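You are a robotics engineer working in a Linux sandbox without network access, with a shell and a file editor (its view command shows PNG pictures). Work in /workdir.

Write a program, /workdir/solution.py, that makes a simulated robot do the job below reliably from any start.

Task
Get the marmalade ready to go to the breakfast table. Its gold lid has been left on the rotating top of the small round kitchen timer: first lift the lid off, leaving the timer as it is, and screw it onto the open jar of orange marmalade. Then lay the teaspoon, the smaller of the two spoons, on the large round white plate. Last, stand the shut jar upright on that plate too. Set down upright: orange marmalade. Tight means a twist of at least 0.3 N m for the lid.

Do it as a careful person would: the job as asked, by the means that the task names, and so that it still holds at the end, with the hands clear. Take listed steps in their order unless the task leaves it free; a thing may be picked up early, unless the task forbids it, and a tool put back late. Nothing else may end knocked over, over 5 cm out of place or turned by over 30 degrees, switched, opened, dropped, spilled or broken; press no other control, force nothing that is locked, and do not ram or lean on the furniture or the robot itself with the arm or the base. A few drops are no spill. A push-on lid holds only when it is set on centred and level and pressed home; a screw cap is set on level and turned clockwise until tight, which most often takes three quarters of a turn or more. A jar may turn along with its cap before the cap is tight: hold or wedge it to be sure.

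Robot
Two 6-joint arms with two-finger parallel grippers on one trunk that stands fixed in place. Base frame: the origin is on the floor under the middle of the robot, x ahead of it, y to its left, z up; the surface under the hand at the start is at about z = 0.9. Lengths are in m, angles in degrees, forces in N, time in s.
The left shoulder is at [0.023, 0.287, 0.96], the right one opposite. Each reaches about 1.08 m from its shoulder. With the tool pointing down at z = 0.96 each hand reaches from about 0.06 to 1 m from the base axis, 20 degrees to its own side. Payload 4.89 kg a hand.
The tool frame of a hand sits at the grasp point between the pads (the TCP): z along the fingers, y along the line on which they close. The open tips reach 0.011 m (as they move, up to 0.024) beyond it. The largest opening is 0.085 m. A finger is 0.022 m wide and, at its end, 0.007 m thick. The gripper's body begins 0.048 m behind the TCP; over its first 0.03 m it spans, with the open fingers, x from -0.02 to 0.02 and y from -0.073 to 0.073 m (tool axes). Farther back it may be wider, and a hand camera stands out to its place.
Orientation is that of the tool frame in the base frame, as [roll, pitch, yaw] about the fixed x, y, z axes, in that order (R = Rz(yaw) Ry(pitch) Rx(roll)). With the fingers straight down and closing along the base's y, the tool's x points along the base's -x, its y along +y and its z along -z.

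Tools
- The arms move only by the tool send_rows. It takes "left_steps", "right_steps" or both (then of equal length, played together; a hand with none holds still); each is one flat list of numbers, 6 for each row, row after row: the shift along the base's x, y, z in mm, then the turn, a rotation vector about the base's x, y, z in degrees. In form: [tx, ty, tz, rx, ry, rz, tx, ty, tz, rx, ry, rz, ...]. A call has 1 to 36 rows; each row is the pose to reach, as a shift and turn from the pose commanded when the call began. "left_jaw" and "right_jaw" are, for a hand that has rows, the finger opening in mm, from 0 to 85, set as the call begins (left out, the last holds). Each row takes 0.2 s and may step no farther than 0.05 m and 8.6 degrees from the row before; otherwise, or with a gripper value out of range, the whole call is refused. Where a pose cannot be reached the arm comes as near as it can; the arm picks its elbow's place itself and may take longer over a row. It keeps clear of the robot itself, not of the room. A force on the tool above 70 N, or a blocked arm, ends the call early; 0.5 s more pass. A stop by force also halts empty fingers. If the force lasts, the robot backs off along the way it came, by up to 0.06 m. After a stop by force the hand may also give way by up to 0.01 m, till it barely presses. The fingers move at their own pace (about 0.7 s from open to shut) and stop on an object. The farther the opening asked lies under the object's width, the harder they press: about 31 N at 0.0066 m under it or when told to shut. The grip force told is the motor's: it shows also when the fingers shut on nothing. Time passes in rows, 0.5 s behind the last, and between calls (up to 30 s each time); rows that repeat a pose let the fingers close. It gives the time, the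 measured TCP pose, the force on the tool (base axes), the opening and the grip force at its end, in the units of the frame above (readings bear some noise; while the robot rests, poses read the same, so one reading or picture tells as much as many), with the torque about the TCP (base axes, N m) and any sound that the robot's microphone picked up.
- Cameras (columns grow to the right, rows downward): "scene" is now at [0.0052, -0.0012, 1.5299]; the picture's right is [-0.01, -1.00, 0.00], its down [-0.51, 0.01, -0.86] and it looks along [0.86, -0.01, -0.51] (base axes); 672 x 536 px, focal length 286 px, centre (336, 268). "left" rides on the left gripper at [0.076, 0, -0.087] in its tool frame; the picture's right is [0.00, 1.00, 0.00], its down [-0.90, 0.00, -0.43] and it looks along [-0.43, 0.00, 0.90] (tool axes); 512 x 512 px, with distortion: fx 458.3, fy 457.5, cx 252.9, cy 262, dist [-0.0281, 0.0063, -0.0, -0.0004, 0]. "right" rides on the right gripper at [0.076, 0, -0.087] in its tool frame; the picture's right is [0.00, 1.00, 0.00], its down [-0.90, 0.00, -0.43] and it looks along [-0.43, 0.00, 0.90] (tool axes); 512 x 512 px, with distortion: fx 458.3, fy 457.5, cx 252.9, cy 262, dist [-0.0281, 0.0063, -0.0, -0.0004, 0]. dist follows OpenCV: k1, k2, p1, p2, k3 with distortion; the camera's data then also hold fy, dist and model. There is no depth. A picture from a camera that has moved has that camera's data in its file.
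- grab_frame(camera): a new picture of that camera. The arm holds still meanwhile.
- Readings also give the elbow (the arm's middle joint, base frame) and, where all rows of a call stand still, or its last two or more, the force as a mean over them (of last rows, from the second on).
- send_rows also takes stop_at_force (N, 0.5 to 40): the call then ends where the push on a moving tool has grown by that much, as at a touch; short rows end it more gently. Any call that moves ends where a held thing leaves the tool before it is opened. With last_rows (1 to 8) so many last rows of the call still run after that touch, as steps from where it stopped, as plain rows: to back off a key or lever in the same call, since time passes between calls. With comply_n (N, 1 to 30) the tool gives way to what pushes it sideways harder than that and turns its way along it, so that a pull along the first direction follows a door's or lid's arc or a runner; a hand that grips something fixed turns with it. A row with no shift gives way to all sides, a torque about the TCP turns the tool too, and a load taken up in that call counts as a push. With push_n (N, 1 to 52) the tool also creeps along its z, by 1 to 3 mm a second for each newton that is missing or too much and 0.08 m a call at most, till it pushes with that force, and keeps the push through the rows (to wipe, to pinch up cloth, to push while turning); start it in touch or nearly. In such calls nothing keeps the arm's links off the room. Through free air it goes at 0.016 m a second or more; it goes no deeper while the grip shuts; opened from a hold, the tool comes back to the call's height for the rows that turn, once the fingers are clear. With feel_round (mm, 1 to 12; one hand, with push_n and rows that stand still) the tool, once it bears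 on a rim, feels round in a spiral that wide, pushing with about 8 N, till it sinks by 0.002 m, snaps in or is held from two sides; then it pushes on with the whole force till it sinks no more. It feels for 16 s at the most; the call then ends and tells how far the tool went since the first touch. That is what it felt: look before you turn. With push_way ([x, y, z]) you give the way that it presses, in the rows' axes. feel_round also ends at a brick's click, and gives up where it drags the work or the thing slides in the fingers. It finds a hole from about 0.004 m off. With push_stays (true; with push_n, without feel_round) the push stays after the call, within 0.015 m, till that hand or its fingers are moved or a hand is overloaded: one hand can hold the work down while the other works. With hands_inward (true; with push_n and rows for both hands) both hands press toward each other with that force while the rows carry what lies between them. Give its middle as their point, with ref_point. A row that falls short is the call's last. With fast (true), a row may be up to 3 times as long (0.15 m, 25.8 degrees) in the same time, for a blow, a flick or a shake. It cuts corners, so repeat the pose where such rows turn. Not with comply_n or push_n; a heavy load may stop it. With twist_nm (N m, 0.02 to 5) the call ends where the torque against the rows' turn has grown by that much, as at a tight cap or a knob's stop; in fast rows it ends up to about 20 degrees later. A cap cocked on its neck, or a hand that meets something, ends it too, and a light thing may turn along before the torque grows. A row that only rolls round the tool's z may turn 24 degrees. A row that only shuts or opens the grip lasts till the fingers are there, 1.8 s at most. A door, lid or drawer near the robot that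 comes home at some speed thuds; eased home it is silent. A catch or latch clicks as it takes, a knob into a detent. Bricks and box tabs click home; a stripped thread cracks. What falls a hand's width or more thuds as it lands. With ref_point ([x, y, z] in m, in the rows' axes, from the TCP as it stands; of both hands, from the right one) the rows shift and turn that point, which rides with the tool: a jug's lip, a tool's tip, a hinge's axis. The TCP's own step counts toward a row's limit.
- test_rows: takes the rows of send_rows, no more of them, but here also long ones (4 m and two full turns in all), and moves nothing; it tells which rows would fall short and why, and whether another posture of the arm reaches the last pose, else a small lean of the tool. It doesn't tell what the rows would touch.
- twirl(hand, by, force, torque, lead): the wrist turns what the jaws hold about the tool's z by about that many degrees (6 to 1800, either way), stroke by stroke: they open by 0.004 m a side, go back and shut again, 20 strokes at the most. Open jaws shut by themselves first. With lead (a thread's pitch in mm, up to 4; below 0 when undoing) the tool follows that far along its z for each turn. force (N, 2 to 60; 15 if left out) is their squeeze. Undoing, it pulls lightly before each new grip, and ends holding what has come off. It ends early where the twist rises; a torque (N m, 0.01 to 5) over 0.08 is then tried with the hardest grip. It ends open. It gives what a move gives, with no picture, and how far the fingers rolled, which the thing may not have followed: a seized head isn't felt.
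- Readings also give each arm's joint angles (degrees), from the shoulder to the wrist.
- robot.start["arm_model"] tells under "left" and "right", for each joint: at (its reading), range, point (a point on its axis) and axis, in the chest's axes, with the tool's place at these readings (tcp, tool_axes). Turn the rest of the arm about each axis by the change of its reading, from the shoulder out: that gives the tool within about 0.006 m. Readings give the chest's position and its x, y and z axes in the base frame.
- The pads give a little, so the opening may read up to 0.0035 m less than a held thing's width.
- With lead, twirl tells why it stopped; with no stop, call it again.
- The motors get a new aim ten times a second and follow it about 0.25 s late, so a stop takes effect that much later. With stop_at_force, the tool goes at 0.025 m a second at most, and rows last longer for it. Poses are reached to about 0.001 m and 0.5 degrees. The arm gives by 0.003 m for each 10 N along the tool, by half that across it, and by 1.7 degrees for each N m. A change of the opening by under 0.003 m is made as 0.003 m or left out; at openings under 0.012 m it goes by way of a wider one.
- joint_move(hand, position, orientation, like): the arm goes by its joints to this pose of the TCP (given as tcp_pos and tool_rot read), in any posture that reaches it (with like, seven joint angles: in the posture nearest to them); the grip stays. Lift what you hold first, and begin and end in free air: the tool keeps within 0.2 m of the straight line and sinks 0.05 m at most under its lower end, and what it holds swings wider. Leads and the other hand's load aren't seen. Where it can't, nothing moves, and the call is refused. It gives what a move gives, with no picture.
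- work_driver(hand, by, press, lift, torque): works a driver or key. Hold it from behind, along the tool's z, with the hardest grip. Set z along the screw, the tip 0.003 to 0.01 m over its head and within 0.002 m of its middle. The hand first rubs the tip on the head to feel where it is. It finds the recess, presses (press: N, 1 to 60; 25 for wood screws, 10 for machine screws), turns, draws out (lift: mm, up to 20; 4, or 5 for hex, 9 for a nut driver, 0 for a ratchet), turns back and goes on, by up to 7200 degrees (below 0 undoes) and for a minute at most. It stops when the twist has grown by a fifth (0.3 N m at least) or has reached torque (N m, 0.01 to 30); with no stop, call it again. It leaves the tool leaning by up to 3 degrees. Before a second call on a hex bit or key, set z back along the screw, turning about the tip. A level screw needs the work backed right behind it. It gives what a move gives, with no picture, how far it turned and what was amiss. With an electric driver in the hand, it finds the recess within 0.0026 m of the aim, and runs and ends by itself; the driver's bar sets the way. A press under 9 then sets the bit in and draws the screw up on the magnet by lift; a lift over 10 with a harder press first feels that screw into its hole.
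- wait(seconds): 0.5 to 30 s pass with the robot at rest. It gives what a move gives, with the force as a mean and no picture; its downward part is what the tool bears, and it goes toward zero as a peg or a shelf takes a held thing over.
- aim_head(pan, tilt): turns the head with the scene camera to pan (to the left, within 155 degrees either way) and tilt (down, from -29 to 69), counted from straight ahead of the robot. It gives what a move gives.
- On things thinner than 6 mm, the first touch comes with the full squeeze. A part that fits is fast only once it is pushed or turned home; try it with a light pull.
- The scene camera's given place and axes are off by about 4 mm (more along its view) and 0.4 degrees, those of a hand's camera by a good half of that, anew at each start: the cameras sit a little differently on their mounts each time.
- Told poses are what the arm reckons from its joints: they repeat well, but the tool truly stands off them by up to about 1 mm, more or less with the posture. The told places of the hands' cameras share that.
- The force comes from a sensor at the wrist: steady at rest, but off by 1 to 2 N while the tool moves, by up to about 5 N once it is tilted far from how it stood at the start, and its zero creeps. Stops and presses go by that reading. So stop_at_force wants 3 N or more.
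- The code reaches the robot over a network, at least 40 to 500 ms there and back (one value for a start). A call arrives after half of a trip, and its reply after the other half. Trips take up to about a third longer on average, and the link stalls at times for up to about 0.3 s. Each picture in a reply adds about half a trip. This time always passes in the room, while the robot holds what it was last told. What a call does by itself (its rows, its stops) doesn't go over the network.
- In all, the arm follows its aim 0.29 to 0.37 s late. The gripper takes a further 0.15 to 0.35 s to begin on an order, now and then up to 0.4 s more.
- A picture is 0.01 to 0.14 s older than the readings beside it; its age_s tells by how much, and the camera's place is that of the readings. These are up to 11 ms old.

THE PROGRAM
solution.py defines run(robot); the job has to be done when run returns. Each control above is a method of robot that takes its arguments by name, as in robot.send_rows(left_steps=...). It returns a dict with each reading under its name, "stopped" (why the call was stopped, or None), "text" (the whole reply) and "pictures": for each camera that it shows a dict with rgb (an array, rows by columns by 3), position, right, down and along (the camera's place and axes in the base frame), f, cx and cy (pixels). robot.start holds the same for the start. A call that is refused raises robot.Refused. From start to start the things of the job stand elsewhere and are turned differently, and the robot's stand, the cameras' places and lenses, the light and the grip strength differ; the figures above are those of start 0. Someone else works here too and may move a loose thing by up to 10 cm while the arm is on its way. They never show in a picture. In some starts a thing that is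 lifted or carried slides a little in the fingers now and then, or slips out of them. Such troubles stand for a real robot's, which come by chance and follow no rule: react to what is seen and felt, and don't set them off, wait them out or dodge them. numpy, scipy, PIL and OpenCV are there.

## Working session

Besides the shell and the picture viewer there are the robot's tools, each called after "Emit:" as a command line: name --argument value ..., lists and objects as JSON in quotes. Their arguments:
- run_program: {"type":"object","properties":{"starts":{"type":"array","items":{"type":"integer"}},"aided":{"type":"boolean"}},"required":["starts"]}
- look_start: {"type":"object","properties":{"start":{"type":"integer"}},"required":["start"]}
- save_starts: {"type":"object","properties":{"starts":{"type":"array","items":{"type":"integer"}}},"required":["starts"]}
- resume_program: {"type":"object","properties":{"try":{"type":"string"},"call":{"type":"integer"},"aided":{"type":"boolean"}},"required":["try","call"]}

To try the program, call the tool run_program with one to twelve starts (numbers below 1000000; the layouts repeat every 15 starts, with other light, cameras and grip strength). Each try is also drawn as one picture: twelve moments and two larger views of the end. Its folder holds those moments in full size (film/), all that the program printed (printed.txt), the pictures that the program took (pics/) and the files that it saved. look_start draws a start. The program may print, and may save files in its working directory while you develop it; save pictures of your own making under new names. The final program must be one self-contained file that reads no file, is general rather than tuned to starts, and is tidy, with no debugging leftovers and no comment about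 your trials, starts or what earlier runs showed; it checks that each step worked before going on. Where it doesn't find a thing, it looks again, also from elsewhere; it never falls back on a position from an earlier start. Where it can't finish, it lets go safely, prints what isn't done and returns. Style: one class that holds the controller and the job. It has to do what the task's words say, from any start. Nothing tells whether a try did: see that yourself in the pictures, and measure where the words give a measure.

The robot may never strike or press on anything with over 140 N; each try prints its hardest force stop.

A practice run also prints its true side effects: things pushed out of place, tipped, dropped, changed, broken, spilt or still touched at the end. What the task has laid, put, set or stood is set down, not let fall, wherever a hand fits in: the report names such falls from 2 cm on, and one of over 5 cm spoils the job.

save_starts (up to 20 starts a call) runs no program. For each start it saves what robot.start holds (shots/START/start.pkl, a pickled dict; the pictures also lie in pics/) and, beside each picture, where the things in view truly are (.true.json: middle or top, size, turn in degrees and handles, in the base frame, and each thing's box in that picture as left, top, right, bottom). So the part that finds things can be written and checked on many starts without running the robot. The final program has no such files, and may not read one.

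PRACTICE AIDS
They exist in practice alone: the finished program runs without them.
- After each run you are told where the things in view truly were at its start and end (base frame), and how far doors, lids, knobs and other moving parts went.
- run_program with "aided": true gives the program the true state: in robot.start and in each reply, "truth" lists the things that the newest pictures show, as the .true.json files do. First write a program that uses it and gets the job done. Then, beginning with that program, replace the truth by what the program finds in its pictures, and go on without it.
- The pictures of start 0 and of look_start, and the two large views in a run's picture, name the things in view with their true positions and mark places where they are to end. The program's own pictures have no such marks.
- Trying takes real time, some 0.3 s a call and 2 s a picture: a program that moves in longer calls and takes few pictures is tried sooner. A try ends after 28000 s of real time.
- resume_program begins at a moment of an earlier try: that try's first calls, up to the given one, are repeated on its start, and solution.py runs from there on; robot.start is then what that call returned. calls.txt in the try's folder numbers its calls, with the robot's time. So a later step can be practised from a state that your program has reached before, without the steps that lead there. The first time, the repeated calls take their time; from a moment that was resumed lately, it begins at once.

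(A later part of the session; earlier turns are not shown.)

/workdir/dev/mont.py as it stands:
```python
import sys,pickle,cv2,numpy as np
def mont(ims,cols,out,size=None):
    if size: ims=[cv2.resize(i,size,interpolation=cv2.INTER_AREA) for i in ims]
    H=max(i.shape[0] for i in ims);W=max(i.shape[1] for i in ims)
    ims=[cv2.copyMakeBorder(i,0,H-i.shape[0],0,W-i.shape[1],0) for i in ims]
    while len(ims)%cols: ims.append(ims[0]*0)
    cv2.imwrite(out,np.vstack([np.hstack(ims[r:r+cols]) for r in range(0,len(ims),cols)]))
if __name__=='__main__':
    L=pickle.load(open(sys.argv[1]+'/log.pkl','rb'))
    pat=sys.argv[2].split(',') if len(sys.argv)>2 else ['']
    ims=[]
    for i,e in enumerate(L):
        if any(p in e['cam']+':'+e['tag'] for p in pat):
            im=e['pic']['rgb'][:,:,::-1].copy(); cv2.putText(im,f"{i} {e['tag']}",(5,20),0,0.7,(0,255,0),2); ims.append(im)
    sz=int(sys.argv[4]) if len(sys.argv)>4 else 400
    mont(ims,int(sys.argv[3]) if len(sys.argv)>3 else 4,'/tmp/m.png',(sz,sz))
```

```bash
cd /workdir; cat job.py
```

```text
"""Screw the lid onto the marmalade jar, then put the teaspoon and the jar on the plate."""
import cv2
import numpy as np
from scipy import ndimage
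from scipy.spatial.transform import Rotation

# Lengths are in metres, angles in degrees.
COUNTER = 0.9
JAR_RADIUS, OPEN_HEIGHT, SHUT_HEIGHT = 0.036, 0.103, 0.1065
LID_RADIUS, LID_HEIGHT = 0.0304, 0.014
PLATE_RADIUS, PLATE_HEIGHT, WELL_RADIUS, WELL_FLOOR = 0.134, 0.025, 0.073, 0.006
SPOON_LENGTH, SPOON_LEVEL = 0.14, COUNTER + 0.009
TIGHT = 0.5  # N m, well over the twist that is asked for

ARM_BASE = {"left": np.array([0.06, 0.42]), "right": np.array([0.06, -0.42])}
HAND_CAMERA = np.array([0.076, 0.0, -0.087])
SIGHT = np.array([-0.31, 0.0, 0.95])  # a line of sight that passes clear of the fingers
CLEAR = COUNTER + 0.16  # a hand at this height passes over the things of the job
WORK_AREA = np.array([0.7, 0.0])  # the middle of the counter that the arms reach
SWEEP = [np.array([x, y]) for y in (0.0, -0.22, 0.22, -0.42, 0.42) for x in (0.55, 0.77)]
TRIES = 10
UP = np.array([0.0, 0.0, 1.0])


# ---------------------------------------------------------------- geometry

def unit(angle):
    return np.stack([np.cos(np.radians(angle)), np.sin(np.radians(angle))], -1)


def bearing(vector):
    return float(np.degrees(np.arctan2(vector[1], vector[0])))


def wrap(angle):
    return (angle + 180) % 360 - 180


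def apart(a, b):
    """The level distance between two points."""
    return float(np.linalg.norm(a[:2] - b[:2]))


def at(xy, z):
    xy = np.asarray(xy, float)
    return np.concatenate([xy, np.full(xy.shape[:-1] + (1,), z)], -1)


def grid(span, step):
    ticks = np.arange(-round(span / step), round(span / step) + 1) * step
    return np.stack(np.meshgrid(ticks, ticks, indexing="ij"), -1)


def nearest_on(start, end, point):
    """The point of a segment that is nearest to the given one."""
    way = end - start
    return start + way * np.clip((point - start) @ way / (way @ way + 1e-12), 0, 1)


def route(start, end, obstacle, berth):
    """Level waypoints from start to end that give an obstacle a berth."""
    gap = nearest_on(start, end, obstacle) - obstacle
    if np.linalg.norm(gap) >= min(berth, apart(start, obstacle), apart(end, obstacle)) - 0.002:
        return [end]
    return [obstacle + 1.2 * berth * unit(bearing(gap)), end]


def turn(vector):
    return Rotation.from_rotvec(vector, degrees=True).as_matrix()


def downward(yaw, lean=0.0, toward=0.0):
    """The tool pointing down, turned by yaw, with its fingers leaning toward a bearing."""
    return turn(lean * at(unit(toward - 90), 0)) @ turn(yaw * UP) @ np.diag([-1.0, 1.0, -1.0])


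def arm_pan(hand, position, rotation):
    """The bearing of the plane in which the arm bends at this pose."""
    wrist = (position - 0.242 * rotation[:, 2])[:2] - ARM_BASE[hand]
    offset = np.degrees(np.arcsin(min(0.133 / np.linalg.norm(wrist), 1)))
    return bearing(wrist) + np.sign(ARM_BASE[hand][1]) * offset


def reaches(hand, position, rotation):
    outward = at(unit(arm_pan(hand, position, rotation)), 0)
    link = np.cross(rotation[:, 2], np.cross(UP, outward))
    wrist = position - 0.242 * rotation[:, 2] - 0.1 * link / np.linalg.norm(link)
    span = wrist - at(ARM_BASE[hand], 0.96)
    return np.hypot(span @ outward, span[2]) < 0.8


def steepest_pose(hand, point, yaw, offset=(0.0, 0.0, 0.0)):
    """The least leaning pose within reach that has the point at this offset in the tool frame."""
    for lean in range(0, 46, 2):
        rotation = downward(yaw, lean, bearing(point[:2] - ARM_BASE[hand]))
        position = point - rotation @ offset
        if reaches(hand, position, rotation):
            break
    return position, rotation


# ---------------------------------------------------------------- pictures

def sample(pic, image, points):
    """The image's values where the picture shows these points; NaN outside of it."""
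    axes = np.float32([pic["right"], pic["down"], pic["along"]])
    x, y, depth = np.moveaxis(np.float32(points - pic["position"]) @ axes.T, -1, 0)
    x, y = x / np.maximum(depth, 1e-3), y / np.maximum(depth, 1e-3)
    k1, k2, p1, p2, k3 = np.float32(pic.get("dist", np.zeros(5)))
    r = np.minimum(x * x + y * y, 2)
    column = pic["cx"] + pic["f"] * (x * k + 2 * p1 * x * y + p2 * (r + 2 * x * x))
    row = pic["cy"] + pic.get("fy", pic["f"]) * (y * k + 2 * p2 * x * y + p1 * (r + 2 * y * y))
    return cv2.remap(image, np.float32(column), np.float32(row), cv2.INTER_LINEAR, borderValue=np.nan)


def on_level(pic, point, z):
    """Where the line of sight through a point meets a level."""
    ray = point - pic["position"]
    return pic["position"] + ray * (z - pic["position"][2]) / ray[2]


def blur(image, sigma=0.8):
    return cv2.GaussianBlur(np.float32(image), (0, 0), sigma)


def goldness(pic):
    r, g, b = cv2.split(blur(pic["rgb"]))
    return np.clip(np.minimum(g - b, 2.2 * g - 1.1 * r - 0.6 * b) / (r + g + b + 40), -0.08, 0.16)


def orangeness(pic):
    r, g, b = cv2.split(blur(pic["rgb"]))
    return np.minimum(1.2 * (g - b), r - g) / (r + g + b + 40)


def whiteness(pic):
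    return np.log(blur(pic["rgb"]).min(2) + 15)


def peaks(scores, spacing, count):
    tops = np.argwhere(scores == ndimage.maximum_filter(scores, spacing))
    return [tuple(top) for top in tops[np.argsort(-scores[tuple(tops.T)])[:count]]]


def find_discs(pic, image, radius, z, middle=WORK_AREA, span=0.5, count=3):
    """The level discs that stand out most in the image, best first."""
    step = min(radius / 8, 0.005)
    places = middle + grid(span + 1.5 * radius, step)
    flat = np.nan_to_num(sample(pic, image - np.median(image), at(places, z)))
    ring = np.linalg.norm(grid(1.45 * radius, step), axis=-1) / radius
    disc, around = ring < 0.95, (ring > 1.1) & (ring < 1.45)
    scores = cv2.filter2D(flat, -1, np.float32(disc / disc.sum() - around / around.sum()))
    scores[np.abs(places - middle).max(-1) > span] = -np.inf
    return [places[top] for top in peaks(scores, 13, count)]


def fit_arcs(pic, arcs, guess, span, fine=0.0002, depth=0.008):
    """Fit level arcs round a common axis, from coarse to fine; gives the centre and a score.

    An arc is (image, radius, height over the centre, first angle, last angle). The image is
    higher inside the arc than outside, and angle 0 points away from the camera.
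    """
    centre, step, depths = guess, span / 12, 3
    while True:
        step = max(step, fine)
        ray = centre - pic["position"]
        shifts = np.unique(np.linspace(-depth, depth, depths))[:, None] * ray / ray[2]
        tries = (centre + at(grid(span, step), 0).reshape(-1, 1, 3) + shifts).reshape(-1, 1, 3)
        gap = max(step, 1.4 * (ray @ ray) / abs(ray[2]) / pic["f"])
        steps = []
        for image, radius, height, first, last in arcs:
            ways = unit(bearing(ray) + np.arange(first, last + 1, 4))
            inside = sample(pic, image, tries + at((radius - gap) * ways, height))
            outside = sample(pic, image, tries + at((radius + gap) * ways, height))
            steps.append(np.nan_to_num(np.tanh(inside - outside)))
        scores = np.hstack(steps).mean(1)
        centre = tries[scores.argmax(), 0]
        if step <= fine:
            return centre, float(scores.max())
        span, step, depth, depths = 2.5 * step, step / 2.5, 0.7 * depth, 9


def fit_mouth(pic, guess):
    """The middle of the open jar's mouth near the guess, or None."""
    rgb = blur(pic["rgb"])
    red, log = np.log(rgb[..., 0] + 15) / 0.6, np.log(rgb + 20)
    edges = np.sqrt((cv2.Sobel(log, -1, 1, 0) ** 2 + cv2.Sobel(log, -1, 0, 1) ** 2).sum(2))
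    edges = np.minimum(blur(edges, 1.0), 1.2) / 0.6
    arcs = [(red, 0.0247, -0.0005, 112, 248), (red, 0.0247, -0.0205, -60, 60),
            (edges, 0.0275, -0.001, -76, 76)]
    centre, score = fit_arcs(pic, arcs, guess, 0.018)
    return centre if score > 0.35 else None


def fit_lid(pic, guess, levels=None):
    """The middle of the lid's top near the guess, or None. Levels are other heights to try."""
    gold = goldness(pic) / 0.1
    arcs = [(gold, LID_RADIUS - 0.0009, -0.002, -92, 92), (gold, LID_RADIUS, -LID_HEIGHT, 116, 244)]
    guesses = [guess] if levels is None else [on_level(pic, guess, z) for z in levels]
    centre, score = max((fit_arcs(pic, arcs, g, 0.018) for g in guesses), key=lambda fit: fit[1])
    return centre if score > 0.28 else None


def spot_mouth(pic, near, span):
    place = find_discs(pic, orangeness(pic), JAR_RADIUS, COUNTER + 0.055, near, span)[0]
    top = fit_mouth(pic, at(place, COUNTER + OPEN_HEIGHT))
    return None if top is None else on_level(pic, top, COUNTER + OPEN_HEIGHT)


def spot_lid(pic, near, span):
    place = find_discs(pic, goldness(pic), LID_RADIUS, COUNTER + 0.07, near, span)[0]
    return fit_lid(pic, at(place, COUNTER + 0.07), COUNTER + np.arange(LID_HEIGHT, 0.135, 0.019))


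def spot_plate(pic, near, span):
    white, level = whiteness(pic), COUNTER + PLATE_HEIGHT
    fits = [fit_arcs(pic, [(white, PLATE_RADIUS, 0, 0, 359)], at(place, level), 0.05, 0.0008, 0)
            for place in [near] + find_discs(pic, white, PLATE_RADIUS, level, near, span)]
    centre, score = max(fits, key=lambda fit: fit[1])
    return centre[:2] if score > 0.18 else None


def spoon_rise(u):
    """The teaspoon's height over SPOON_LEVEL at a distance from its middle toward its bowl."""
    return np.interp(u, [-0.07, -0.04, 0.02, 0.045], [-0.007, -0.006, 0.004, 0.002])


def spoon_masks(step, slack, slant):
    """A spoon with its bowl toward the last row, cut into parts that each have their surroundings.

    Gives (is it handle, part, surroundings) for each part, and a mask that compares the two sides.
    The slant of the view bends the spoon's image sideways.
    """
    cut = round(0.062 / step)
    u, v = np.moveaxis(grid(0.088, step)[:, cut:-cut], -1, 0)
    v = v - slant * spoon_rise(u)
    bowl = (np.hypot((u - 0.046) / 0.023, v / 0.0145) - 1) * 0.017
    handle = np.maximum(abs(v) - np.interp(u, [-0.068, 0.02], [0.0042, 0.0025]), abs(u + 0.02) - 0.048)
    gap = np.minimum(bowl, handle) - slack
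    inside, around = np.clip(0.5 - gap / slack, 0, 1), (gap > slack) & (gap < slack + 0.007)
    parts = [(True, inside * (u < -0.048), (u < -0.07 - 2 * slack) & (abs(v) < 0.006)),
             (False, inside * (u > 0.05), around & (u > 0.069))]
    for side in (v > 0, v < 0):
        parts.append((False, inside * (side & (u > 0.024)), around & side & (u > 0.024)))
        for middle in (-0.053, -0.023, 0.007):
            zone = abs(u - middle) < 0.015
            parts.append((True, inside * zone, around & side & zone))
    parts = [(kind, np.float32(a / a.sum()), np.float32(b / b.sum())) for kind, a, b in parts]
    return parts, np.float32(2 * around * np.sign(v) / around.sum())


def match_spoon(pic, middle, span, step, headings):
    """Matches (score, middle, heading of the bowl) of the teaspoon's shape, best first.

    Every part of a shiny spoon shows edges, with a plain surface of one shade on both sides.
    """
    ray = at(middle, SPOON_LEVEL) - pic["position"]
    pixel = np.linalg.norm(ray) / pic["f"]
    image = blur(np.log(pic["rgb"].mean(2) + 20), max(0.7, 0.4 * step / pixel))
    slack = max(0.0015, step, pixel)
    counts = 2 * (np.array(spoon_masks(step, slack, 0)[1].shape) + 2 * round(span / step))
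    ticks = [(np.arange(count) - (count - 1) / 2) * step / 2 for count in counts]
    offsets = np.stack(np.meshgrid(*ticks, indexing="ij"), -1)

    def mean(field, mask):
        halved = cv2.resize(np.float32(field), None, fx=0.5, fy=0.5, interpolation=cv2.INTER_AREA)
        return cv2.matchTemplate(halved, mask, cv2.TM_CCORR)

    matches = []
    for heading in headings:
        axes = unit(np.array([heading, heading + 90]))
        parts, lopsided = spoon_masks(step, slack, ray[:2] @ axes[1] / abs(ray[2]))
        flat = sample(pic, image, at(middle + offsets @ axes, SPOON_LEVEL))
        along, across = (np.nan_to_num(np.minimum(abs(slope) * 4 * max(pixel, 0.001) / step, 0.35), nan=0.17)
                         for slope in np.gradient(flat))
        any_edge, long_edge = np.hypot(along, across), np.maximum(across - along / 2, 0)
        ratios = np.sort([np.log((mean(long_edge if handle else any_edge, part) + 0.03)
                                 / (mean(across if handle else any_edge, around) + 0.03))
                          for handle, part, around in parts], 0)
        uneven = abs(mean(np.nan_to_num(flat, nan=image.mean()), lopsided))
        scores = (ratios.mean(0) + ratios[:2].mean(0) - uneven) / 2
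        matches += [(float(scores[top]), middle + grid(span, step)[top] @ axes, float(heading))
                    for top in peaks(scores, 15, 2)]
    return sorted(matches, key=lambda match: -match[0])


def find_spoons(pic, middle, span, count=3):
    """Good matches of the teaspoon's shape at different places, best first."""
    found = []
    for _, place, heading in match_spoon(pic, middle, span, 0.003, range(0, 360, 5)):
        if len(found) < count and all(apart(place, match[1]) > 0.05 for match in found):
            found.append(match_spoon(pic, place, 0.008, 0.0012, heading + np.arange(-4, 5))[0])
    return sorted((match for match in found if match[0] > 0.55), key=lambda match: -match[0])


def is_teaspoon(pic, middle, heading):
    """Whether a match has a wide bowl and ends where a teaspoon ends, unlike larger cutlery."""
    offsets = grid(0.095, 0.0006)
    u, v = offsets[..., 0], abs(offsets[..., 1])
    places = np.dstack([middle + offsets @ unit(np.array([heading, heading + 90])), SPOON_LEVEL + spoon_rise(u)])
    flat = sample(pic, blur(np.log(pic["rgb"].mean(2) + 20), 0.7), places)
    edges = np.nan_to_num(np.minimum(3.3 * abs(np.gradient(flat)[1]), 0.35)) + 0.03

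    def stands_out(along, inner, outer):
        zone = abs(u - along) < 0.008
        beside = edges[zone & (abs(v - 0.023) < 0.005)].mean()
        return max(np.log(edges[zone & (v >= inner) & (v < outer)].mean() / beside), 0)

    overhang = stands_out(-0.084, 0, 0.007) + stands_out(0.084, 0, 0.012)
    return stands_out(0.046, 0.009, 0.015) - overhang > 0.4


def spot_spoon(pic, near, span):
    """The teaspoon's middle and the heading of its bowl, as (x, y, heading), or None."""
    for _, middle, heading in find_spoons(pic, near, span):
        if is_teaspoon(pic, middle, heading):
            return np.append(middle, heading)
    return None


def spoon_ends(spoon):
    half = SPOON_LENGTH / 2 * unit(spoon[2])
    return spoon[:2] - half, spoon[:2] + half


# ---------------------------------------------------------------- the controller and the job

class MarmaladeJob:
    def __init__(self, robot):
        self.robot = robot
        self.now = dict(robot.start)
        self.aim = {hand: self.pose(hand) for hand in ARM_BASE}
        self.camera_shift = {hand: np.zeros(3) for hand in ARM_BASE}
        self.held = {}  # hand: (thing, least width of a good grip, opening that lets it go)
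< truncated lines 337-513 >
...efore = self.plate_from_head
        seen = None if before is None else spot_plate(self.snap("scene"), before, 0.14)
        if seen is None or apart(seen, before) < 0.011:
            return False
        self.plate_from_head, self.plate = seen, self.plate + seen - before
        return True

    def pinpoint(self, fit, top, calibrate=False):
        """Measure a round top from three sides; None if the views disagree.

        The views give its height as well or, where that is known, the camera's offset on its mount.
        """
        terms, marks = [], []
        for yaw in (-90, 0, 90):
            height = max(0.075, CLEAR - 0.015 - top[2])
            self.move("left", *steepest_pose("left", top, yaw, [0, 0, height]), jaw=85)
            pic = self.snap("left")
            found = fit(pic, top)
            if found is None:
                return None
            ray = found - pic["position"]
            terms.append(np.c_[np.eye(2), -(self.pose("left")[1][:2, :2] if calibrate else ray[:2] / ray[2])])
            marks.append(on_level(pic, found, top[2])[:2])
        terms, marks = np.vstack(terms), np.hstack(marks)
        x, y, *rest = solution = np.linalg.lstsq(terms, marks, rcond=None)[0]
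        if abs(terms @ solution - marks).max() > 0.002:
            return None
        if not calibrate:
            return np.array([x, y, top[2] + rest[0]])
        if np.linalg.norm(rest) > 0.01:
            return None
        self.camera_shift["left"][:2] += rest
        return np.array([x, y, top[2]])

    def still_there(self, fit, top, tolerance=0.004):
        """Whether the left hand's camera sees a round top where it was."""
        pic = self.snap("left")
        found = fit(pic, top)
        return found is not None and apart(on_level(pic, found, top[2]), top) < tolerance

    # The lid

    def shut_jar(self):
        self.persist(self.hold_jar, "right", "the jar could not be held")
        self.persist(lambda: self.set_lid_on() and self.tighten_lid(), "left", "the lid would not go on")
        self.let_go("left")
        self.release("right")
        self.let_go("right")

    def hold_jar(self):
        """Take the open jar low on its body with the right hand, while the left camera watches."""
        mouth = self.search("left", "jar", spot_mouth,
                            lambda pic: find_discs(pic, orangeness(pic), JAR_RADIUS, COUNTER + 0.06))
        mouth = self.pinpoint(fit_mouth, mouth, calibrate=True)
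        if mouth is None:
            return False
        self.move("left", *steepest_pose("left", mouth, 0, [0, 0, 0.09]))
        # The hand comes in square to the plane of its arm, which keeps the forearm off the counter.
        grip, heading = at(mouth[:2], COUNTER + 0.038), 90.0
        for _ in range(8):
            rotation = downward(heading - 180, 77, heading)
            heading += (arm_pan("right", grip, rotation) + 91 - heading) / 2
        grip -= 0.001 * rotation[:, 2]
        before = grip - 0.075 * rotation[:, 2]
        self.move("right", at(before[:2], CLEAR), rotation, jaw=85)
        if self.creep("right", before) or not self.still_there(fit_mouth, mouth):
            return False
        if self.creep("right", grip) or not self.still_there(fit_mouth, mouth):
            return False
        if not self.grip("right", "jar", 0.067, 0.076):
            return False
        self.mouth = self.pinpoint(fit_mouth, mouth)
        if self.mouth is None:
            return False
        self.mouth[2] = COUNTER + OPEN_HEIGHT
        return True

    def set_lid_on(self):
        """Lift the lid straight off whatever it lies on, and leave it loose on the jar's neck."""
        lid = self.pinpoint(fit_lid, self.find_lid("lid"))
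        if lid is None:
            return False
        if self.timer is None:
            self.timer = lid[:2]
        grip = lid + 0.009 * UP  # the fingertips end above the lid's lower edge, clear of the timer
        self.move("left", grip + 0.03 * UP, downward(90), jaw=76)
        if self.creep("left", grip, force=4) or not self.still_there(fit_lid, lid):
            return False
        if not self.grip("left", "lid", 0.056, 0.065):
            return False
        above = self.mouth + 0.036 * UP
        if self.creep("left", at(grip[:2], above[2]), force=8):
            self.release("left")
            return apart(lid, self.mouth) < 0.003  # the thread holds it already
        if self.move("left", above, step=0.015) or not self.holds("left"):
            return False
        seated = self.mouth[2] + 0.016
        self.lower("left", seated - 0.008, 5)
        if self.holds("left") and self.pose("left")[0][2] > seated + 0.004:
            self.send("left", [np.zeros(6)] * 2, push_n=8, feel_round=5)
        self.release("left")
        self.let_go("left")
        lid = self.pinpoint(fit_lid, self.mouth + 0.0065 * UP)
        return lid is not None and apart(lid, self.mouth) < 0.003 and lid[2] < self.mouth[2] + 0.0105

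    def tighten_lid(self):
        """Turn the lid clockwise under a light push, in strokes as long as the wrist allows."""
        for _ in range(3):
            self.move("left", at(self.mouth[:2], CLEAR), downward(0), jaw=76)
            self.roll(168 - self.now["left_joint angles"][6])
            if self.creep("left", self.mouth + 0.015 * UP):
                return False
            zero = self.now["left_moment"][2]
            if not self.grip("left", "lid", 0.056, 0.065):
                return False
            twist = 0.0
            while twist < TIGHT and self.now["left_joint angles"][6] > -158 and self.holds("left"):
                angle = 15 if twist < 0.15 else 4
                if self.roll(-angle, push_n=6):
                    break
                self.lid_turn += angle
                twist = self.now["left_moment"][2] - zero
            cocked = twist >= TIGHT and self.lid_turn < 90
            if cocked:
                self.roll(self.lid_turn)
                self.lid_turn = 0.0
            self.release("left")
            if twist >= TIGHT:
                return not cocked
            self.let_go("left")
        return False

    def roll(self, angle, **options):
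        """Turn the left hand about the vertical."""
        shares = np.linspace(0, 1, 2 + int(abs(angle) / 8))[1:]
        return self.send("left", [np.append(np.zeros(3), angle * share * UP) for share in shares], **options)

    # The teaspoon

    def lay_spoon(self):
        self.persist(self.spoon_step, "right", "the teaspoon could not be laid down")

    def spoon_step(self):
        """Check whether the teaspoon lies well on the plate; if not, take it there."""
        self.find_plate("right")
        self.find_spoon("right")
        if self.spoon_on_plate() and self.jar_room(self.jar_spot()) > 0.005:
            return True
        if self.pick_spoon():
            self.carry_spoon()
        return False

    def spoon_on_plate(self):
        return all(apart(end, self.plate) < PLATE_RADIUS - 0.02 for end in spoon_ends(self.spoon))

    def spoon_grip(self):
        """A point on the handle and a yaw that keep the hand clear of the jar, or None.

        Each time that something has been in the hand's way, another grip is chosen.
        """
        grips = []
        for along in (-0.008, 0.01, -0.028):
            point = self.spoon[:2] + along * unit(self.spoon[2])
            for yaw in sorted((wrap(self.spoon[2]), wrap(self.spoon[2] + 180)), key=abs):
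                x, y, _ = at(self.last_seen["jar"] - point, 0) @ downward(yaw)
                room = np.hypot(max(abs(x - 0.03) - 0.075, 0), max(abs(y) - 0.067, 0))
                if room > JAR_RADIUS + 0.004 and yaw > -140:
                    grips.append((point, yaw))
        return grips[self.blocked_grips % len(grips)] if grips else None

    def pick_spoon(self):
        """Measure the teaspoon from close above, then pinch its handle just clear of the counter."""
        if self.spoon_grip() is None:
            self.move_jar_aside(self.spoon[:2])
            return False
        point, yaw = self.spoon_grip()
        hover = steepest_pose("right", at(point, SPOON_LEVEL), yaw, [0, 0, CLEAR - SPOON_LEVEL])
        if self.creep("right", *hover, force=6):
            self.blocked_grips += 1
            return False
        self.spoon = spot_spoon(self.snap("right"), self.spoon[:2], 0.02)
        if self.spoon is None or self.spoon_grip() is None:
            return False
        point, yaw = self.spoon_grip()
        self.move("right", *steepest_pose("right", at(point, CLEAR), yaw), jaw=30)
        if not self.creep("right", at(point, COUNTER + 0.036), force=4):
            self.lower("right", COUNTER + 0.014, 4)
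        self.move("right", self.aim["right"][0] + 0.0015 * UP)
        headings = self.spoon[2] + np.arange(-8, 9, 2)
        if match_spoon(self.snap("right"), self.spoon[:2], 0.012, 0.0012, headings)[0][0] < 0.05:
            self.blocked_grips += self.pose("right")[0][2] > COUNTER + 0.036
            return False
        if not self.grip("right", "teaspoon", 0.003, 0.013):
            self.blocked_grips += 1
            return False
        return True

    def carry_spoon(self):
        """Carry the teaspoon low, and lay it along the side of the plate's well."""
        start, rotation = self.aim["right"]
        yaw, height = bearing(rotation[:, 1]) - 90, COUNTER + 0.066
        side = bearing(ARM_BASE["right"] - self.plate) + 20
        new_yaw = min((wrap(side + 90), wrap(side - 90)), key=lambda y: abs(y - wrap(yaw)) + 360 * (abs(y) > 145))
        offset = 0.046 * unit(side) + (start[:2] - self.spoon[:2]) @ unit(yaw) * unit(new_yaw)
        if self.move("right", at(start[:2], height), step=0.015):
            return
        for point in route(start[:2], self.plate + offset, self.last_seen["jar"], 0.12)[:-1]:
            if not self.holds("right") or self.creep("right", at(point, height), force=6):
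                return
        self.set_on_plate("right", offset, lambda point: steepest_pose("right", at(point, height), new_yaw), 3)

    def set_on_plate(self, hand, offset, pose_over, force):
        """Carry the load over its place on the plate and set it down, following the plate if it is moved."""
        for _ in range(TRIES):
            if not self.holds(hand) or self.creep(hand, *pose_over(self.plate + offset), force=6):
                return
            if self.plate_moved():
                continue
            over = self.aim[hand][0]
            if not self.holds(hand) or not self.lower(hand, over[2] - 0.045, force):
                return
            if not self.plate_moved():
                self.release(hand)
                return
            self.move(hand, over, step=0.01)

    # The jar

    def stand_jar(self):
        self.persist(self.jar_step, "left", "the jar could not be stood on the plate")

    def jar_room(self, place):
        """The room to spare between the jar at a place, the teaspoon and the edge of the plate's well."""
        from_spoon = apart(nearest_on(*spoon_ends(self.spoon), place), place) - 0.015
        return min(from_spoon, WELL_RADIUS + 0.006 - apart(place, self.plate)) - JAR_RADIUS

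    def jar_spot(self):
        """The roomiest place for the jar on the plate."""
        return max(self.plate + grid(0.036, 0.002).reshape(-1, 2), key=self.jar_room)

    def find_jar(self):
        """Find the shut jar's top; its height is exact where the jar stands on the counter or in the well."""
        self.park("right")
        top = self.find_lid("jar")
        level = COUNTER + SHUT_HEIGHT + (WELL_FLOOR if apart(top, self.plate) < WELL_RADIUS else 0)
        return on_level(self.now["pictures"]["left"], top, level) if abs(top[2] - level) < 0.02 else top

    def jar_step(self):
        """Check whether the jar stands in the plate's well beside the teaspoon; if not, take it there."""
        self.find_plate("left")
        self.find_spoon("left")
        top = self.find_jar()
        if not self.spoon_on_plate():
            if apart(top, self.plate) < PLATE_RADIUS:
                raise RuntimeError("the teaspoon has left the plate")
            self.lay_spoon()
            return False
        if self.jar_room(top[:2]) > -0.006:
            return True
        offset = self.jar_spot() - self.plate
        way = route(top[:2], self.plate + offset, self.timer, 0.085)
        heading = bearing(way[-1] - top[:2])
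        if not self.pick_jar(top, heading, PLATE_HEIGHT + 0.009):
            return False
        height = self.aim["left"][0][2]
        if all(self.holds("left") and not self.creep("left", at(point, height), force=6) for point in way[:-1]):
            self.set_on_plate("left", offset, lambda point: self.jar_pose(at(point, height), heading), 7)
        return False

    @staticmethod
    def jar_pose(position, heading):
        """The left hand leans far, for reach, and faces the way that it carries if it can.

        With the fingers at both sides of that way, a jar that slips is left standing behind.
        """
        outward = bearing(position[:2] - ARM_BASE["left"])
        for share in np.linspace(1, 0, 6):
            yaw = outward + share * np.clip(wrap(heading - outward), -55, 55)
            if reaches("left", position, downward(yaw, 40, yaw)):
                break
        return position, downward(yaw, 40, yaw)

    def pick_jar(self, top, heading, lift):
        """Take the shut jar by its body, from above and behind, and lift it."""
        grip, rotation = self.jar_pose(top - 0.034 * UP, heading)
        grip = grip - 0.005 * at(rotation[:2, 2], 0)
        self.move("left", grip + 0.1 * UP, rotation, jaw=85)
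        if not self.still_there(fit_lid, top, 0.008):
            return False
        self.creep("left", grip, force=4)
        if self.pose("left")[0][2] > grip[2] + 0.006:
            return False
        # The fingers are told to stop outside the lid's width, so that they cannot snatch at it.
        if not self.grip("left", "jar", 0.067, 0.076, jaw=65):
            return False
        return not self.move("left", self.aim["left"][0] + lift * UP, step=0.005) and self.holds("left")

    def move_jar_aside(self, point):
        """Make room for the right hand at a point by standing the jar on a free spot near by."""
        top = self.find_jar()
        def merit(spot):
            passing = apart(nearest_on(top[:2], spot, self.timer), self.timer)
            rooms = apart(spot, point) - 0.125, passing - 0.085, apart(spot, self.plate) - 0.19, spot[0] - top[0] + 0.02
            return min(*rooms, 0.015) - 0.05 * apart(spot, top)
        spot = max(top[:2] + grid(0.12, 0.01).reshape(-1, 2), key=merit)
        if self.pick_jar(top, bearing(top[:2] - ARM_BASE["left"]), 0.012):
            self.creep("left", at(spot, self.aim["left"][0][2]), force=6)
        self.let_go("left")


def run(robot):
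    MarmaladeJob(robot).run()
```

```bash
cd /workdir; cat dev/harness.py; cat dev/build.sh; cat dev/data.py; ls runs | tail -30
```

```text
# ======== dev harness ========
import pickle, sys, time, traceback, functools
_T = open('trace.txt', 'w')
def _p(*a): print(*a, file=_T, flush=True)
def _fmt(v):
    if isinstance(v, np.ndarray): return str(np.round(v, 4).tolist())
    if isinstance(v, dict): return 'pic'
    if isinstance(v, (tuple, list)): return '(' + ','.join(_fmt(x) for x in v) + ')'
    if isinstance(v, float): return f'{v:.4f}'
    return 'fn' if callable(v) else str(v)
_truth, _log, _depth = {}, [], [0]
class _Proxy:
    def __init__(s, r): s.r = r; s.start = r.start; s.Refused = r.Refused; s.note(r.start); s.n = 0; s.now = dict(r.start)
    def note(s, r):
        for x in r.get('truth') or []:
            if x['name'] in ('mug', 'dial') or 'drawer' in x['name'] or 'door' in x['name']: continue
            o = _truth.get(x['name'])
            if o and np.linalg.norm(np.subtract(o['centre'], x['centre'])) > 0.002 and x['name'] != 'dial': _p('      truth', x['name'], x['centre'], 'yaw', x.get('yaw'), 'tilt', x.get('tilt'))
            elif not o and x['name'] in ('orange marmalade jar', 'teaspoon', 'dinner plate', 'lid', 'spoon', 'fork'): _p('      truth0', x['name'], x['centre'], x.get('yaw'))
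            _truth[x['name']] = x
    def __getattr__(s, name):
        def call(**kw):
            r = getattr(s.r, name)(**kw); s.n += 1; s.note(r); s.now.update(r)
            if name == 'send_rows':
                h = 'left' if 'left_steps' in kw else 'right'
                ex = {k: v for k, v in kw.items() if not k.endswith('steps')}
                if r['stopped'] or 'short' in r['text'] or 'feel_round' in ex or ('push_n' in ex and r[h+'_moment'][2] > 0.15) or (ex and len(kw[h+'_steps']) == 6 and 'push_n' not in ex):
                    _p(f'    #{s.n} t{r["time"]} {h} {ex} tcp', r[h+'_tcp_pos'], 'w', r[h+'_grip_width'], 'F', r[h+'_contact_force'], 'Mz', r[h+'_moment'][2], 'STOP ' + r['stopped'].replace('the force on the tool changed by as much as was asked', 'TOUCH').split(';')[0] if r['stopped'] else '', [l for l in r['text'].split('\n') if 'short' in l or 'feel' in l or 'sound' in l.lower() or 'felt' in l] or '')
                elif 'sound' in r['text'].lower() or 'microphone' in r['text'].lower(): _p(f'    #{s.n}', [l for l in r['text'].split('\n') if 'sound' in l.lower() or 'microphone' in l.lower()])
            if name == 'grab_frame':
                tag = '<'.join(f.name for f in traceback.extract_stack()[::-1] if f.name not in ('call', 'snap', 'inner', 'persist', 'run', '<lambda>', 'places'))
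                tag = '<'.join(tag.split('<')[:3])
                _log.append(dict(tag=tag, n=s.n, cam=kw['camera'], pic=r['pictures'][kw['camera']], truth=dict(_truth), now={k: v for k, v in s.now.items() if k not in ('pictures', 'truth', 'arm_model', 'text')}))
            return r
        return call
def _wrap(owner, name, setter):
    f = owner[name] if isinstance(owner, dict) else getattr(owner, name)
    def inner(*a, **k):
        v = f(*a, **k); _p(f'#{_px[0].n} pic{len(_log)-1} {name}', '->', _fmt(v)); return v
    setter(name, inner)
_px = [None]
for _n in ('spot_mouth', 'spot_lid', 'spot_plate', 'spot_spoon', 'find_spoons'): _wrap(globals(), _n, globals().__setitem__)
for _n in ('pinpoint', 'still_there', 'hold_jar', 'set_lid_on', 'tighten_lid', 'spoon_step', 'pick_spoon', 'jar_step', 'pick_jar', 'find_jar', 'jar_spot', 'move_jar_aside', 'plate_moved'):
    _wrap(MarmaladeJob, _n, lambda n, f: setattr(MarmaladeJob, n, f))
_fa = fit_arcs
def fit_arcs(*a, **k):
    v = _fa(*a, **k); print(f'{v[1]:.2f}', end=' ', file=_T); return v
def _main(robot): MarmaladeJob(robot).run()
def run(robot):
    _px[0] = _Proxy(robot)
    try: _main(_px[0])
    finally: pickle.dump(_log, open('log.pkl', 'wb'))
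#!/bin/bash
cd /workdir
if [ "$1" = final ]; then cp job.py solution.py; else cat job.py dev/harness.py $2 > solution.py; fi
python3 -c "import ast;ast.parse(open('solution.py').read())"
import pickle,glob,numpy as np,cv2,sys,os
sys.path.insert(0,'/workdir/dev')
from mont import mont
def load(tags,cam=None,pat='00[89]_*'):
    out=[]
    for d in sorted(glob.glob(f'/workdir/runs/{pat}')):
        if not os.path.exists(d+'/log.pkl'): continue
        for i,e in enumerate(pickle.load(open(d+'/log.pkl','rb'))):
            if (tags is None or e['tag'] in tags) and (cam is None or e['cam']==cam): e['run']=d.split('/')[-1]; e['i']=i; out.append(e)
    return out
def project(pic, pts):
    d=np.asarray(pts,float)-pic['position']; z=np.maximum(d@pic['along'],1e-3); x=d@pic['right']/z; y=d@pic['down']/z
    if 'dist' in pic:
        k1,k2,p1,p2,k3=pic['dist']; r=np.minimum(x*x+y*y,2); k=1+r*(k1+r*(k2+r*k3))
        x,y=x*k+2*p1*x*y+p2*(r+2*x*x),y*k+p1*(r+2*y*y)+2*p2*x*y
    return np.stack([pic['f']*x+pic['cx'],pic.get('fy',pic['f'])*y+pic['cy']],-1)
013_start14
013_start2
013_start3
013_start5
013_start6
013_start9
014_start15
014_start19
014_start22
014_start23
014_start25
014_start26
014_start27
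014_start31
014_start33
014_start36
014_start39
014_start44
015_start45
015_start47
015_start50
015_start53
015_start57
015_start58
015_start61
015_start63
015_start66
015_start70
015_start71
015_start74
```

```bash
cd /workdir; sed -n 328,520p job.py
```

```text
class MarmaladeJob:
    def __init__(self, robot):
        self.robot = robot
        self.now = dict(robot.start)
        self.aim = {hand: self.pose(hand) for hand in ARM_BASE}
        self.camera_shift = {hand: np.zeros(3) for hand in ARM_BASE}
        self.held = {}  # hand: (thing, least width of a good grip, opening that lets it go)
        self.last_seen = {}
        self.timer = self.mouth = self.plate = self.plate_from_head = self.spoon = None
        self.lid_turn = 0.0
        self.blocked_grips = 0

    def run(self):
        steps = [("the lid is not screwed onto the jar", self.shut_jar),
                 ("the teaspoon is not on the plate", self.lay_spoon),
                 ("the jar is not standing on the plate beside the teaspoon", self.stand_jar)]
        try:
            self.now.update(self.robot.aim_head(pan=0, tilt=42))
            while steps:
                steps[0][1]()
                steps.pop(0)
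            print("Done: the jar is shut tight and stands on the plate beside the teaspoon.")
        except (RuntimeError, self.robot.Refused) as trouble:
            print(f"Not done: {'; '.join(text for text, _ in steps)} ({trouble}).")
        for hand in ARM_BASE:
            self.let_go(hand)
        for hand in ARM_BASE:
            self.park(hand)

    # Moving

    def pose(self, hand):
        angles = self.now[f"{hand}_tool_rot"]
        return np.array(self.now[f"{hand}_tcp_pos"]), Rotation.from_euler("xyz", angles, degrees=True).as_matrix()

    def send(self, hand, rows, jaw=None, **options):
        """Play rows; tells whether they were stopped or fell short."""
        if jaw is not None:
            options[f"{hand}_jaw"] = jaw
        self.now.update(self.robot.send_rows(**{f"{hand}_steps": np.ravel(rows).tolist()}, **options))
        position, rotation = self.aim[hand]
        self.aim[hand] = position + rows[-1][:3] / 1000, turn(rows[-1][3:]) @ rotation
        halted = bool(self.now["stopped"]) or "short by" in self.now["text"]
        if halted or "push_n" in options:
            self.aim[hand] = self.pose(hand)
        return halted

    def move(self, hand, position, rotation=None, jaw=None, step=0.03, **options):
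        """Go straight to a pose, turning the way that the wrist allows; tells whether it was halted."""
        start, first = self.aim[hand]
        joints = self.now[f"{hand}_joint angles"]
        wound = np.sign(ARM_BASE[hand][1]) * (joints[6] - joints[0])
        yaw = wound + wrap(bearing(first[:, 1]) - 90 - wound)
        spin = 0.0 if rotation is None else wrap(bearing(rotation[:, 1]) - 90) - yaw
        tilt = turn(-yaw * UP) @ first
        swing = np.zeros(3)
        if rotation is not None:
            swing = Rotation.from_matrix(turn(-(yaw + spin) * UP) @ rotation @ tilt.T).as_rotvec(degrees=True)
        sweep = abs(spin) + np.linalg.norm(swing)
        count = int(np.ceil(max(1, np.linalg.norm(position - start) / step, sweep / 8)))
        way = [(start + (position - start) * t, turn((yaw + spin * t) * UP) @ turn(swing * t) @ tilt)
               for t in np.minimum(np.arange(1, count + 3) / count, 1)]
        batch = 36 if sweep < 170 else 21
        for index in range(0, len(way), batch):
            here, facing = self.aim[hand]
            rows = [np.append(1000 * (p - here), Rotation.from_matrix(r @ facing.T).as_rotvec(degrees=True))
                    for p, r in way[index:index + batch]]
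            if self.send(hand, rows, jaw, **options):
                return True
        return False

    def creep(self, hand, position, rotation=None, force=5):
        """Move slowly, and stop at a touch."""
        return self.move(hand, position, rotation, step=0.005, stop_at_force=force)

    def lower(self, hand, z, force):
        """Go down gently, as far as this height at most; tells whether something was touched."""
        return self.move(hand, at(self.aim[hand][0][:2], z), step=0.002, stop_at_force=force)

    def park(self, hand):
        position = np.array([0.42, 0.36 * np.sign(ARM_BASE[hand][1]), COUNTER + 0.25])
        if np.linalg.norm(position - self.aim[hand][0]) > 0.005:
            self.move(hand, position, downward(0), jaw=85)

    def grip(self, hand, thing, least, most, jaw=0):
        """Shut the fingers; tells whether they found something between these widths."""
        self.held[hand] = thing, least, min(85, round(1000 * self.now[f"{hand}_grip_width"]))
        self.send(hand, [np.zeros(6)], jaw)
        return least < self.now[f"{hand}_grip_width"] < most

    def holds(self, hand):
        return hand in self.held and self.now[f"{hand}_grip_width"] > self.held[hand][1]

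    def release(self, hand):
        thing, _, opening = self.held.pop(hand)
        self.last_seen[thing] = self.pose(hand)[0][:2]
        self.send(hand, [np.zeros(6)], opening)

    def let_go(self, hand):
        """Set down whatever the hand still holds, and draw the hand clear."""
        if self.holds(hand):
            self.lower(hand, COUNTER + 0.015, 7 if self.held[hand][0] == "jar" else 4)
        if hand in self.held:
            self.release(hand)
        position, rotation = self.aim[hand]
        if position[2] < CLEAR - 0.002:
            self.move(hand, position - 0.075 * rotation[:, 2], step=0.015)
        if self.aim[hand][0][2] < CLEAR - 0.002:
            self.move(hand, at(self.aim[hand][0][:2], CLEAR))

    def persist(self, step, hand, trouble):
        """Repeat a step, which looks afresh each time, until it reports that its goal holds."""
        for _ in range(TRIES):
            if step():
                return
            self.let_go(hand)
            self.park(hand)
        raise RuntimeError(trouble)

    # Looking

    def snap(self, camera):
        self.now.update(self.robot.grab_frame(camera=camera))
        pic = dict(self.now["pictures"][camera])
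        pic["position"] = np.array(pic["position"], float)
        if camera in ARM_BASE:
            pic["position"] += self.pose(camera)[1] @ self.camera_shift[camera]
        return pic

    def overview(self):
        """A picture from the head, with the free hands out of the way."""
        for hand in ARM_BASE:
            if hand not in self.held:
                self.park(hand)
        return self.snap("scene")

    def look(self, hand, place, side):
        """A hand's picture of the counter round a place, with the hand turned to a side."""
        yaw = bearing(place - ARM_BASE[hand]) + side
        position, rotation = steepest_pose(hand, at(place, COUNTER), yaw, HAND_CAMERA + 0.39 * SIGHT)
        self.move(hand, position, rotation, jaw=85)
        return self.snap(hand)

    def search(self, hand, thing, spot, suggest=None):
        """Look where the thing was last, where the head suggests, then all over the counter."""
        def places():
            if thing in self.last_seen:
                yield self.last_seen[thing]
            for place in suggest(self.overview()) if suggest else []:
                if np.all(abs(place - WORK_AREA) < (0.31, 0.5)):
                    yield place
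            yield from SWEEP

        for side in (0, 60, -60):
            for place in places():
                found = spot(self.look(hand, place, side), place, 0.14)
                if found is not None and apart(found, place) > 0.06:  # make sure from straight ahead
                    found = spot(self.look(hand, found[:2], side), found[:2], 0.04)
                if found is not None:
                    self.last_seen[thing] = found[:2]
                    return found
        raise RuntimeError(f"the {thing} was not found")

    def find_lid(self, thing):
        return self.search("left", thing, spot_lid,
                           lambda pic: find_discs(pic, goldness(pic), LID_RADIUS, COUNTER + 0.08))

    def find_spoon(self, hand):
        self.spoon = self.search(hand, "teaspoon", spot_spoon,
                                 lambda pic: [m[1] for m in find_spoons(pic, WORK_AREA, 0.36, 5)])

    def find_plate(self, hand):
        """Measure the plate with a hand's camera, and note where the head sees it at that time."""
        for _ in range(TRIES):
            self.plate_from_head = spot_plate(self.overview(), WORK_AREA, 0.4)
            if self.plate_from_head is not None:
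                self.last_seen["plate"] = self.plate_from_head
            self.plate = self.search(hand, "plate", spot_plate)
            if not self.plate_moved():
                return

    def plate_moved(self):
        """Whether the head, looking past the arm, sees the plate elsewhere; if so, follow it."""
        before = self.plate_from_head
        seen = None if before is None else spot_plate(self.snap("scene"), before, 0.14)
        if seen is None or apart(seen, before) < 0.011:
            return False
        self.plate_from_head, self.plate = seen, self.plate + seen - before
        return True

    def pinpoint(self, fit, top, calibrate=False):
        """Measure a round top from three sides; None if the views disagree.
```

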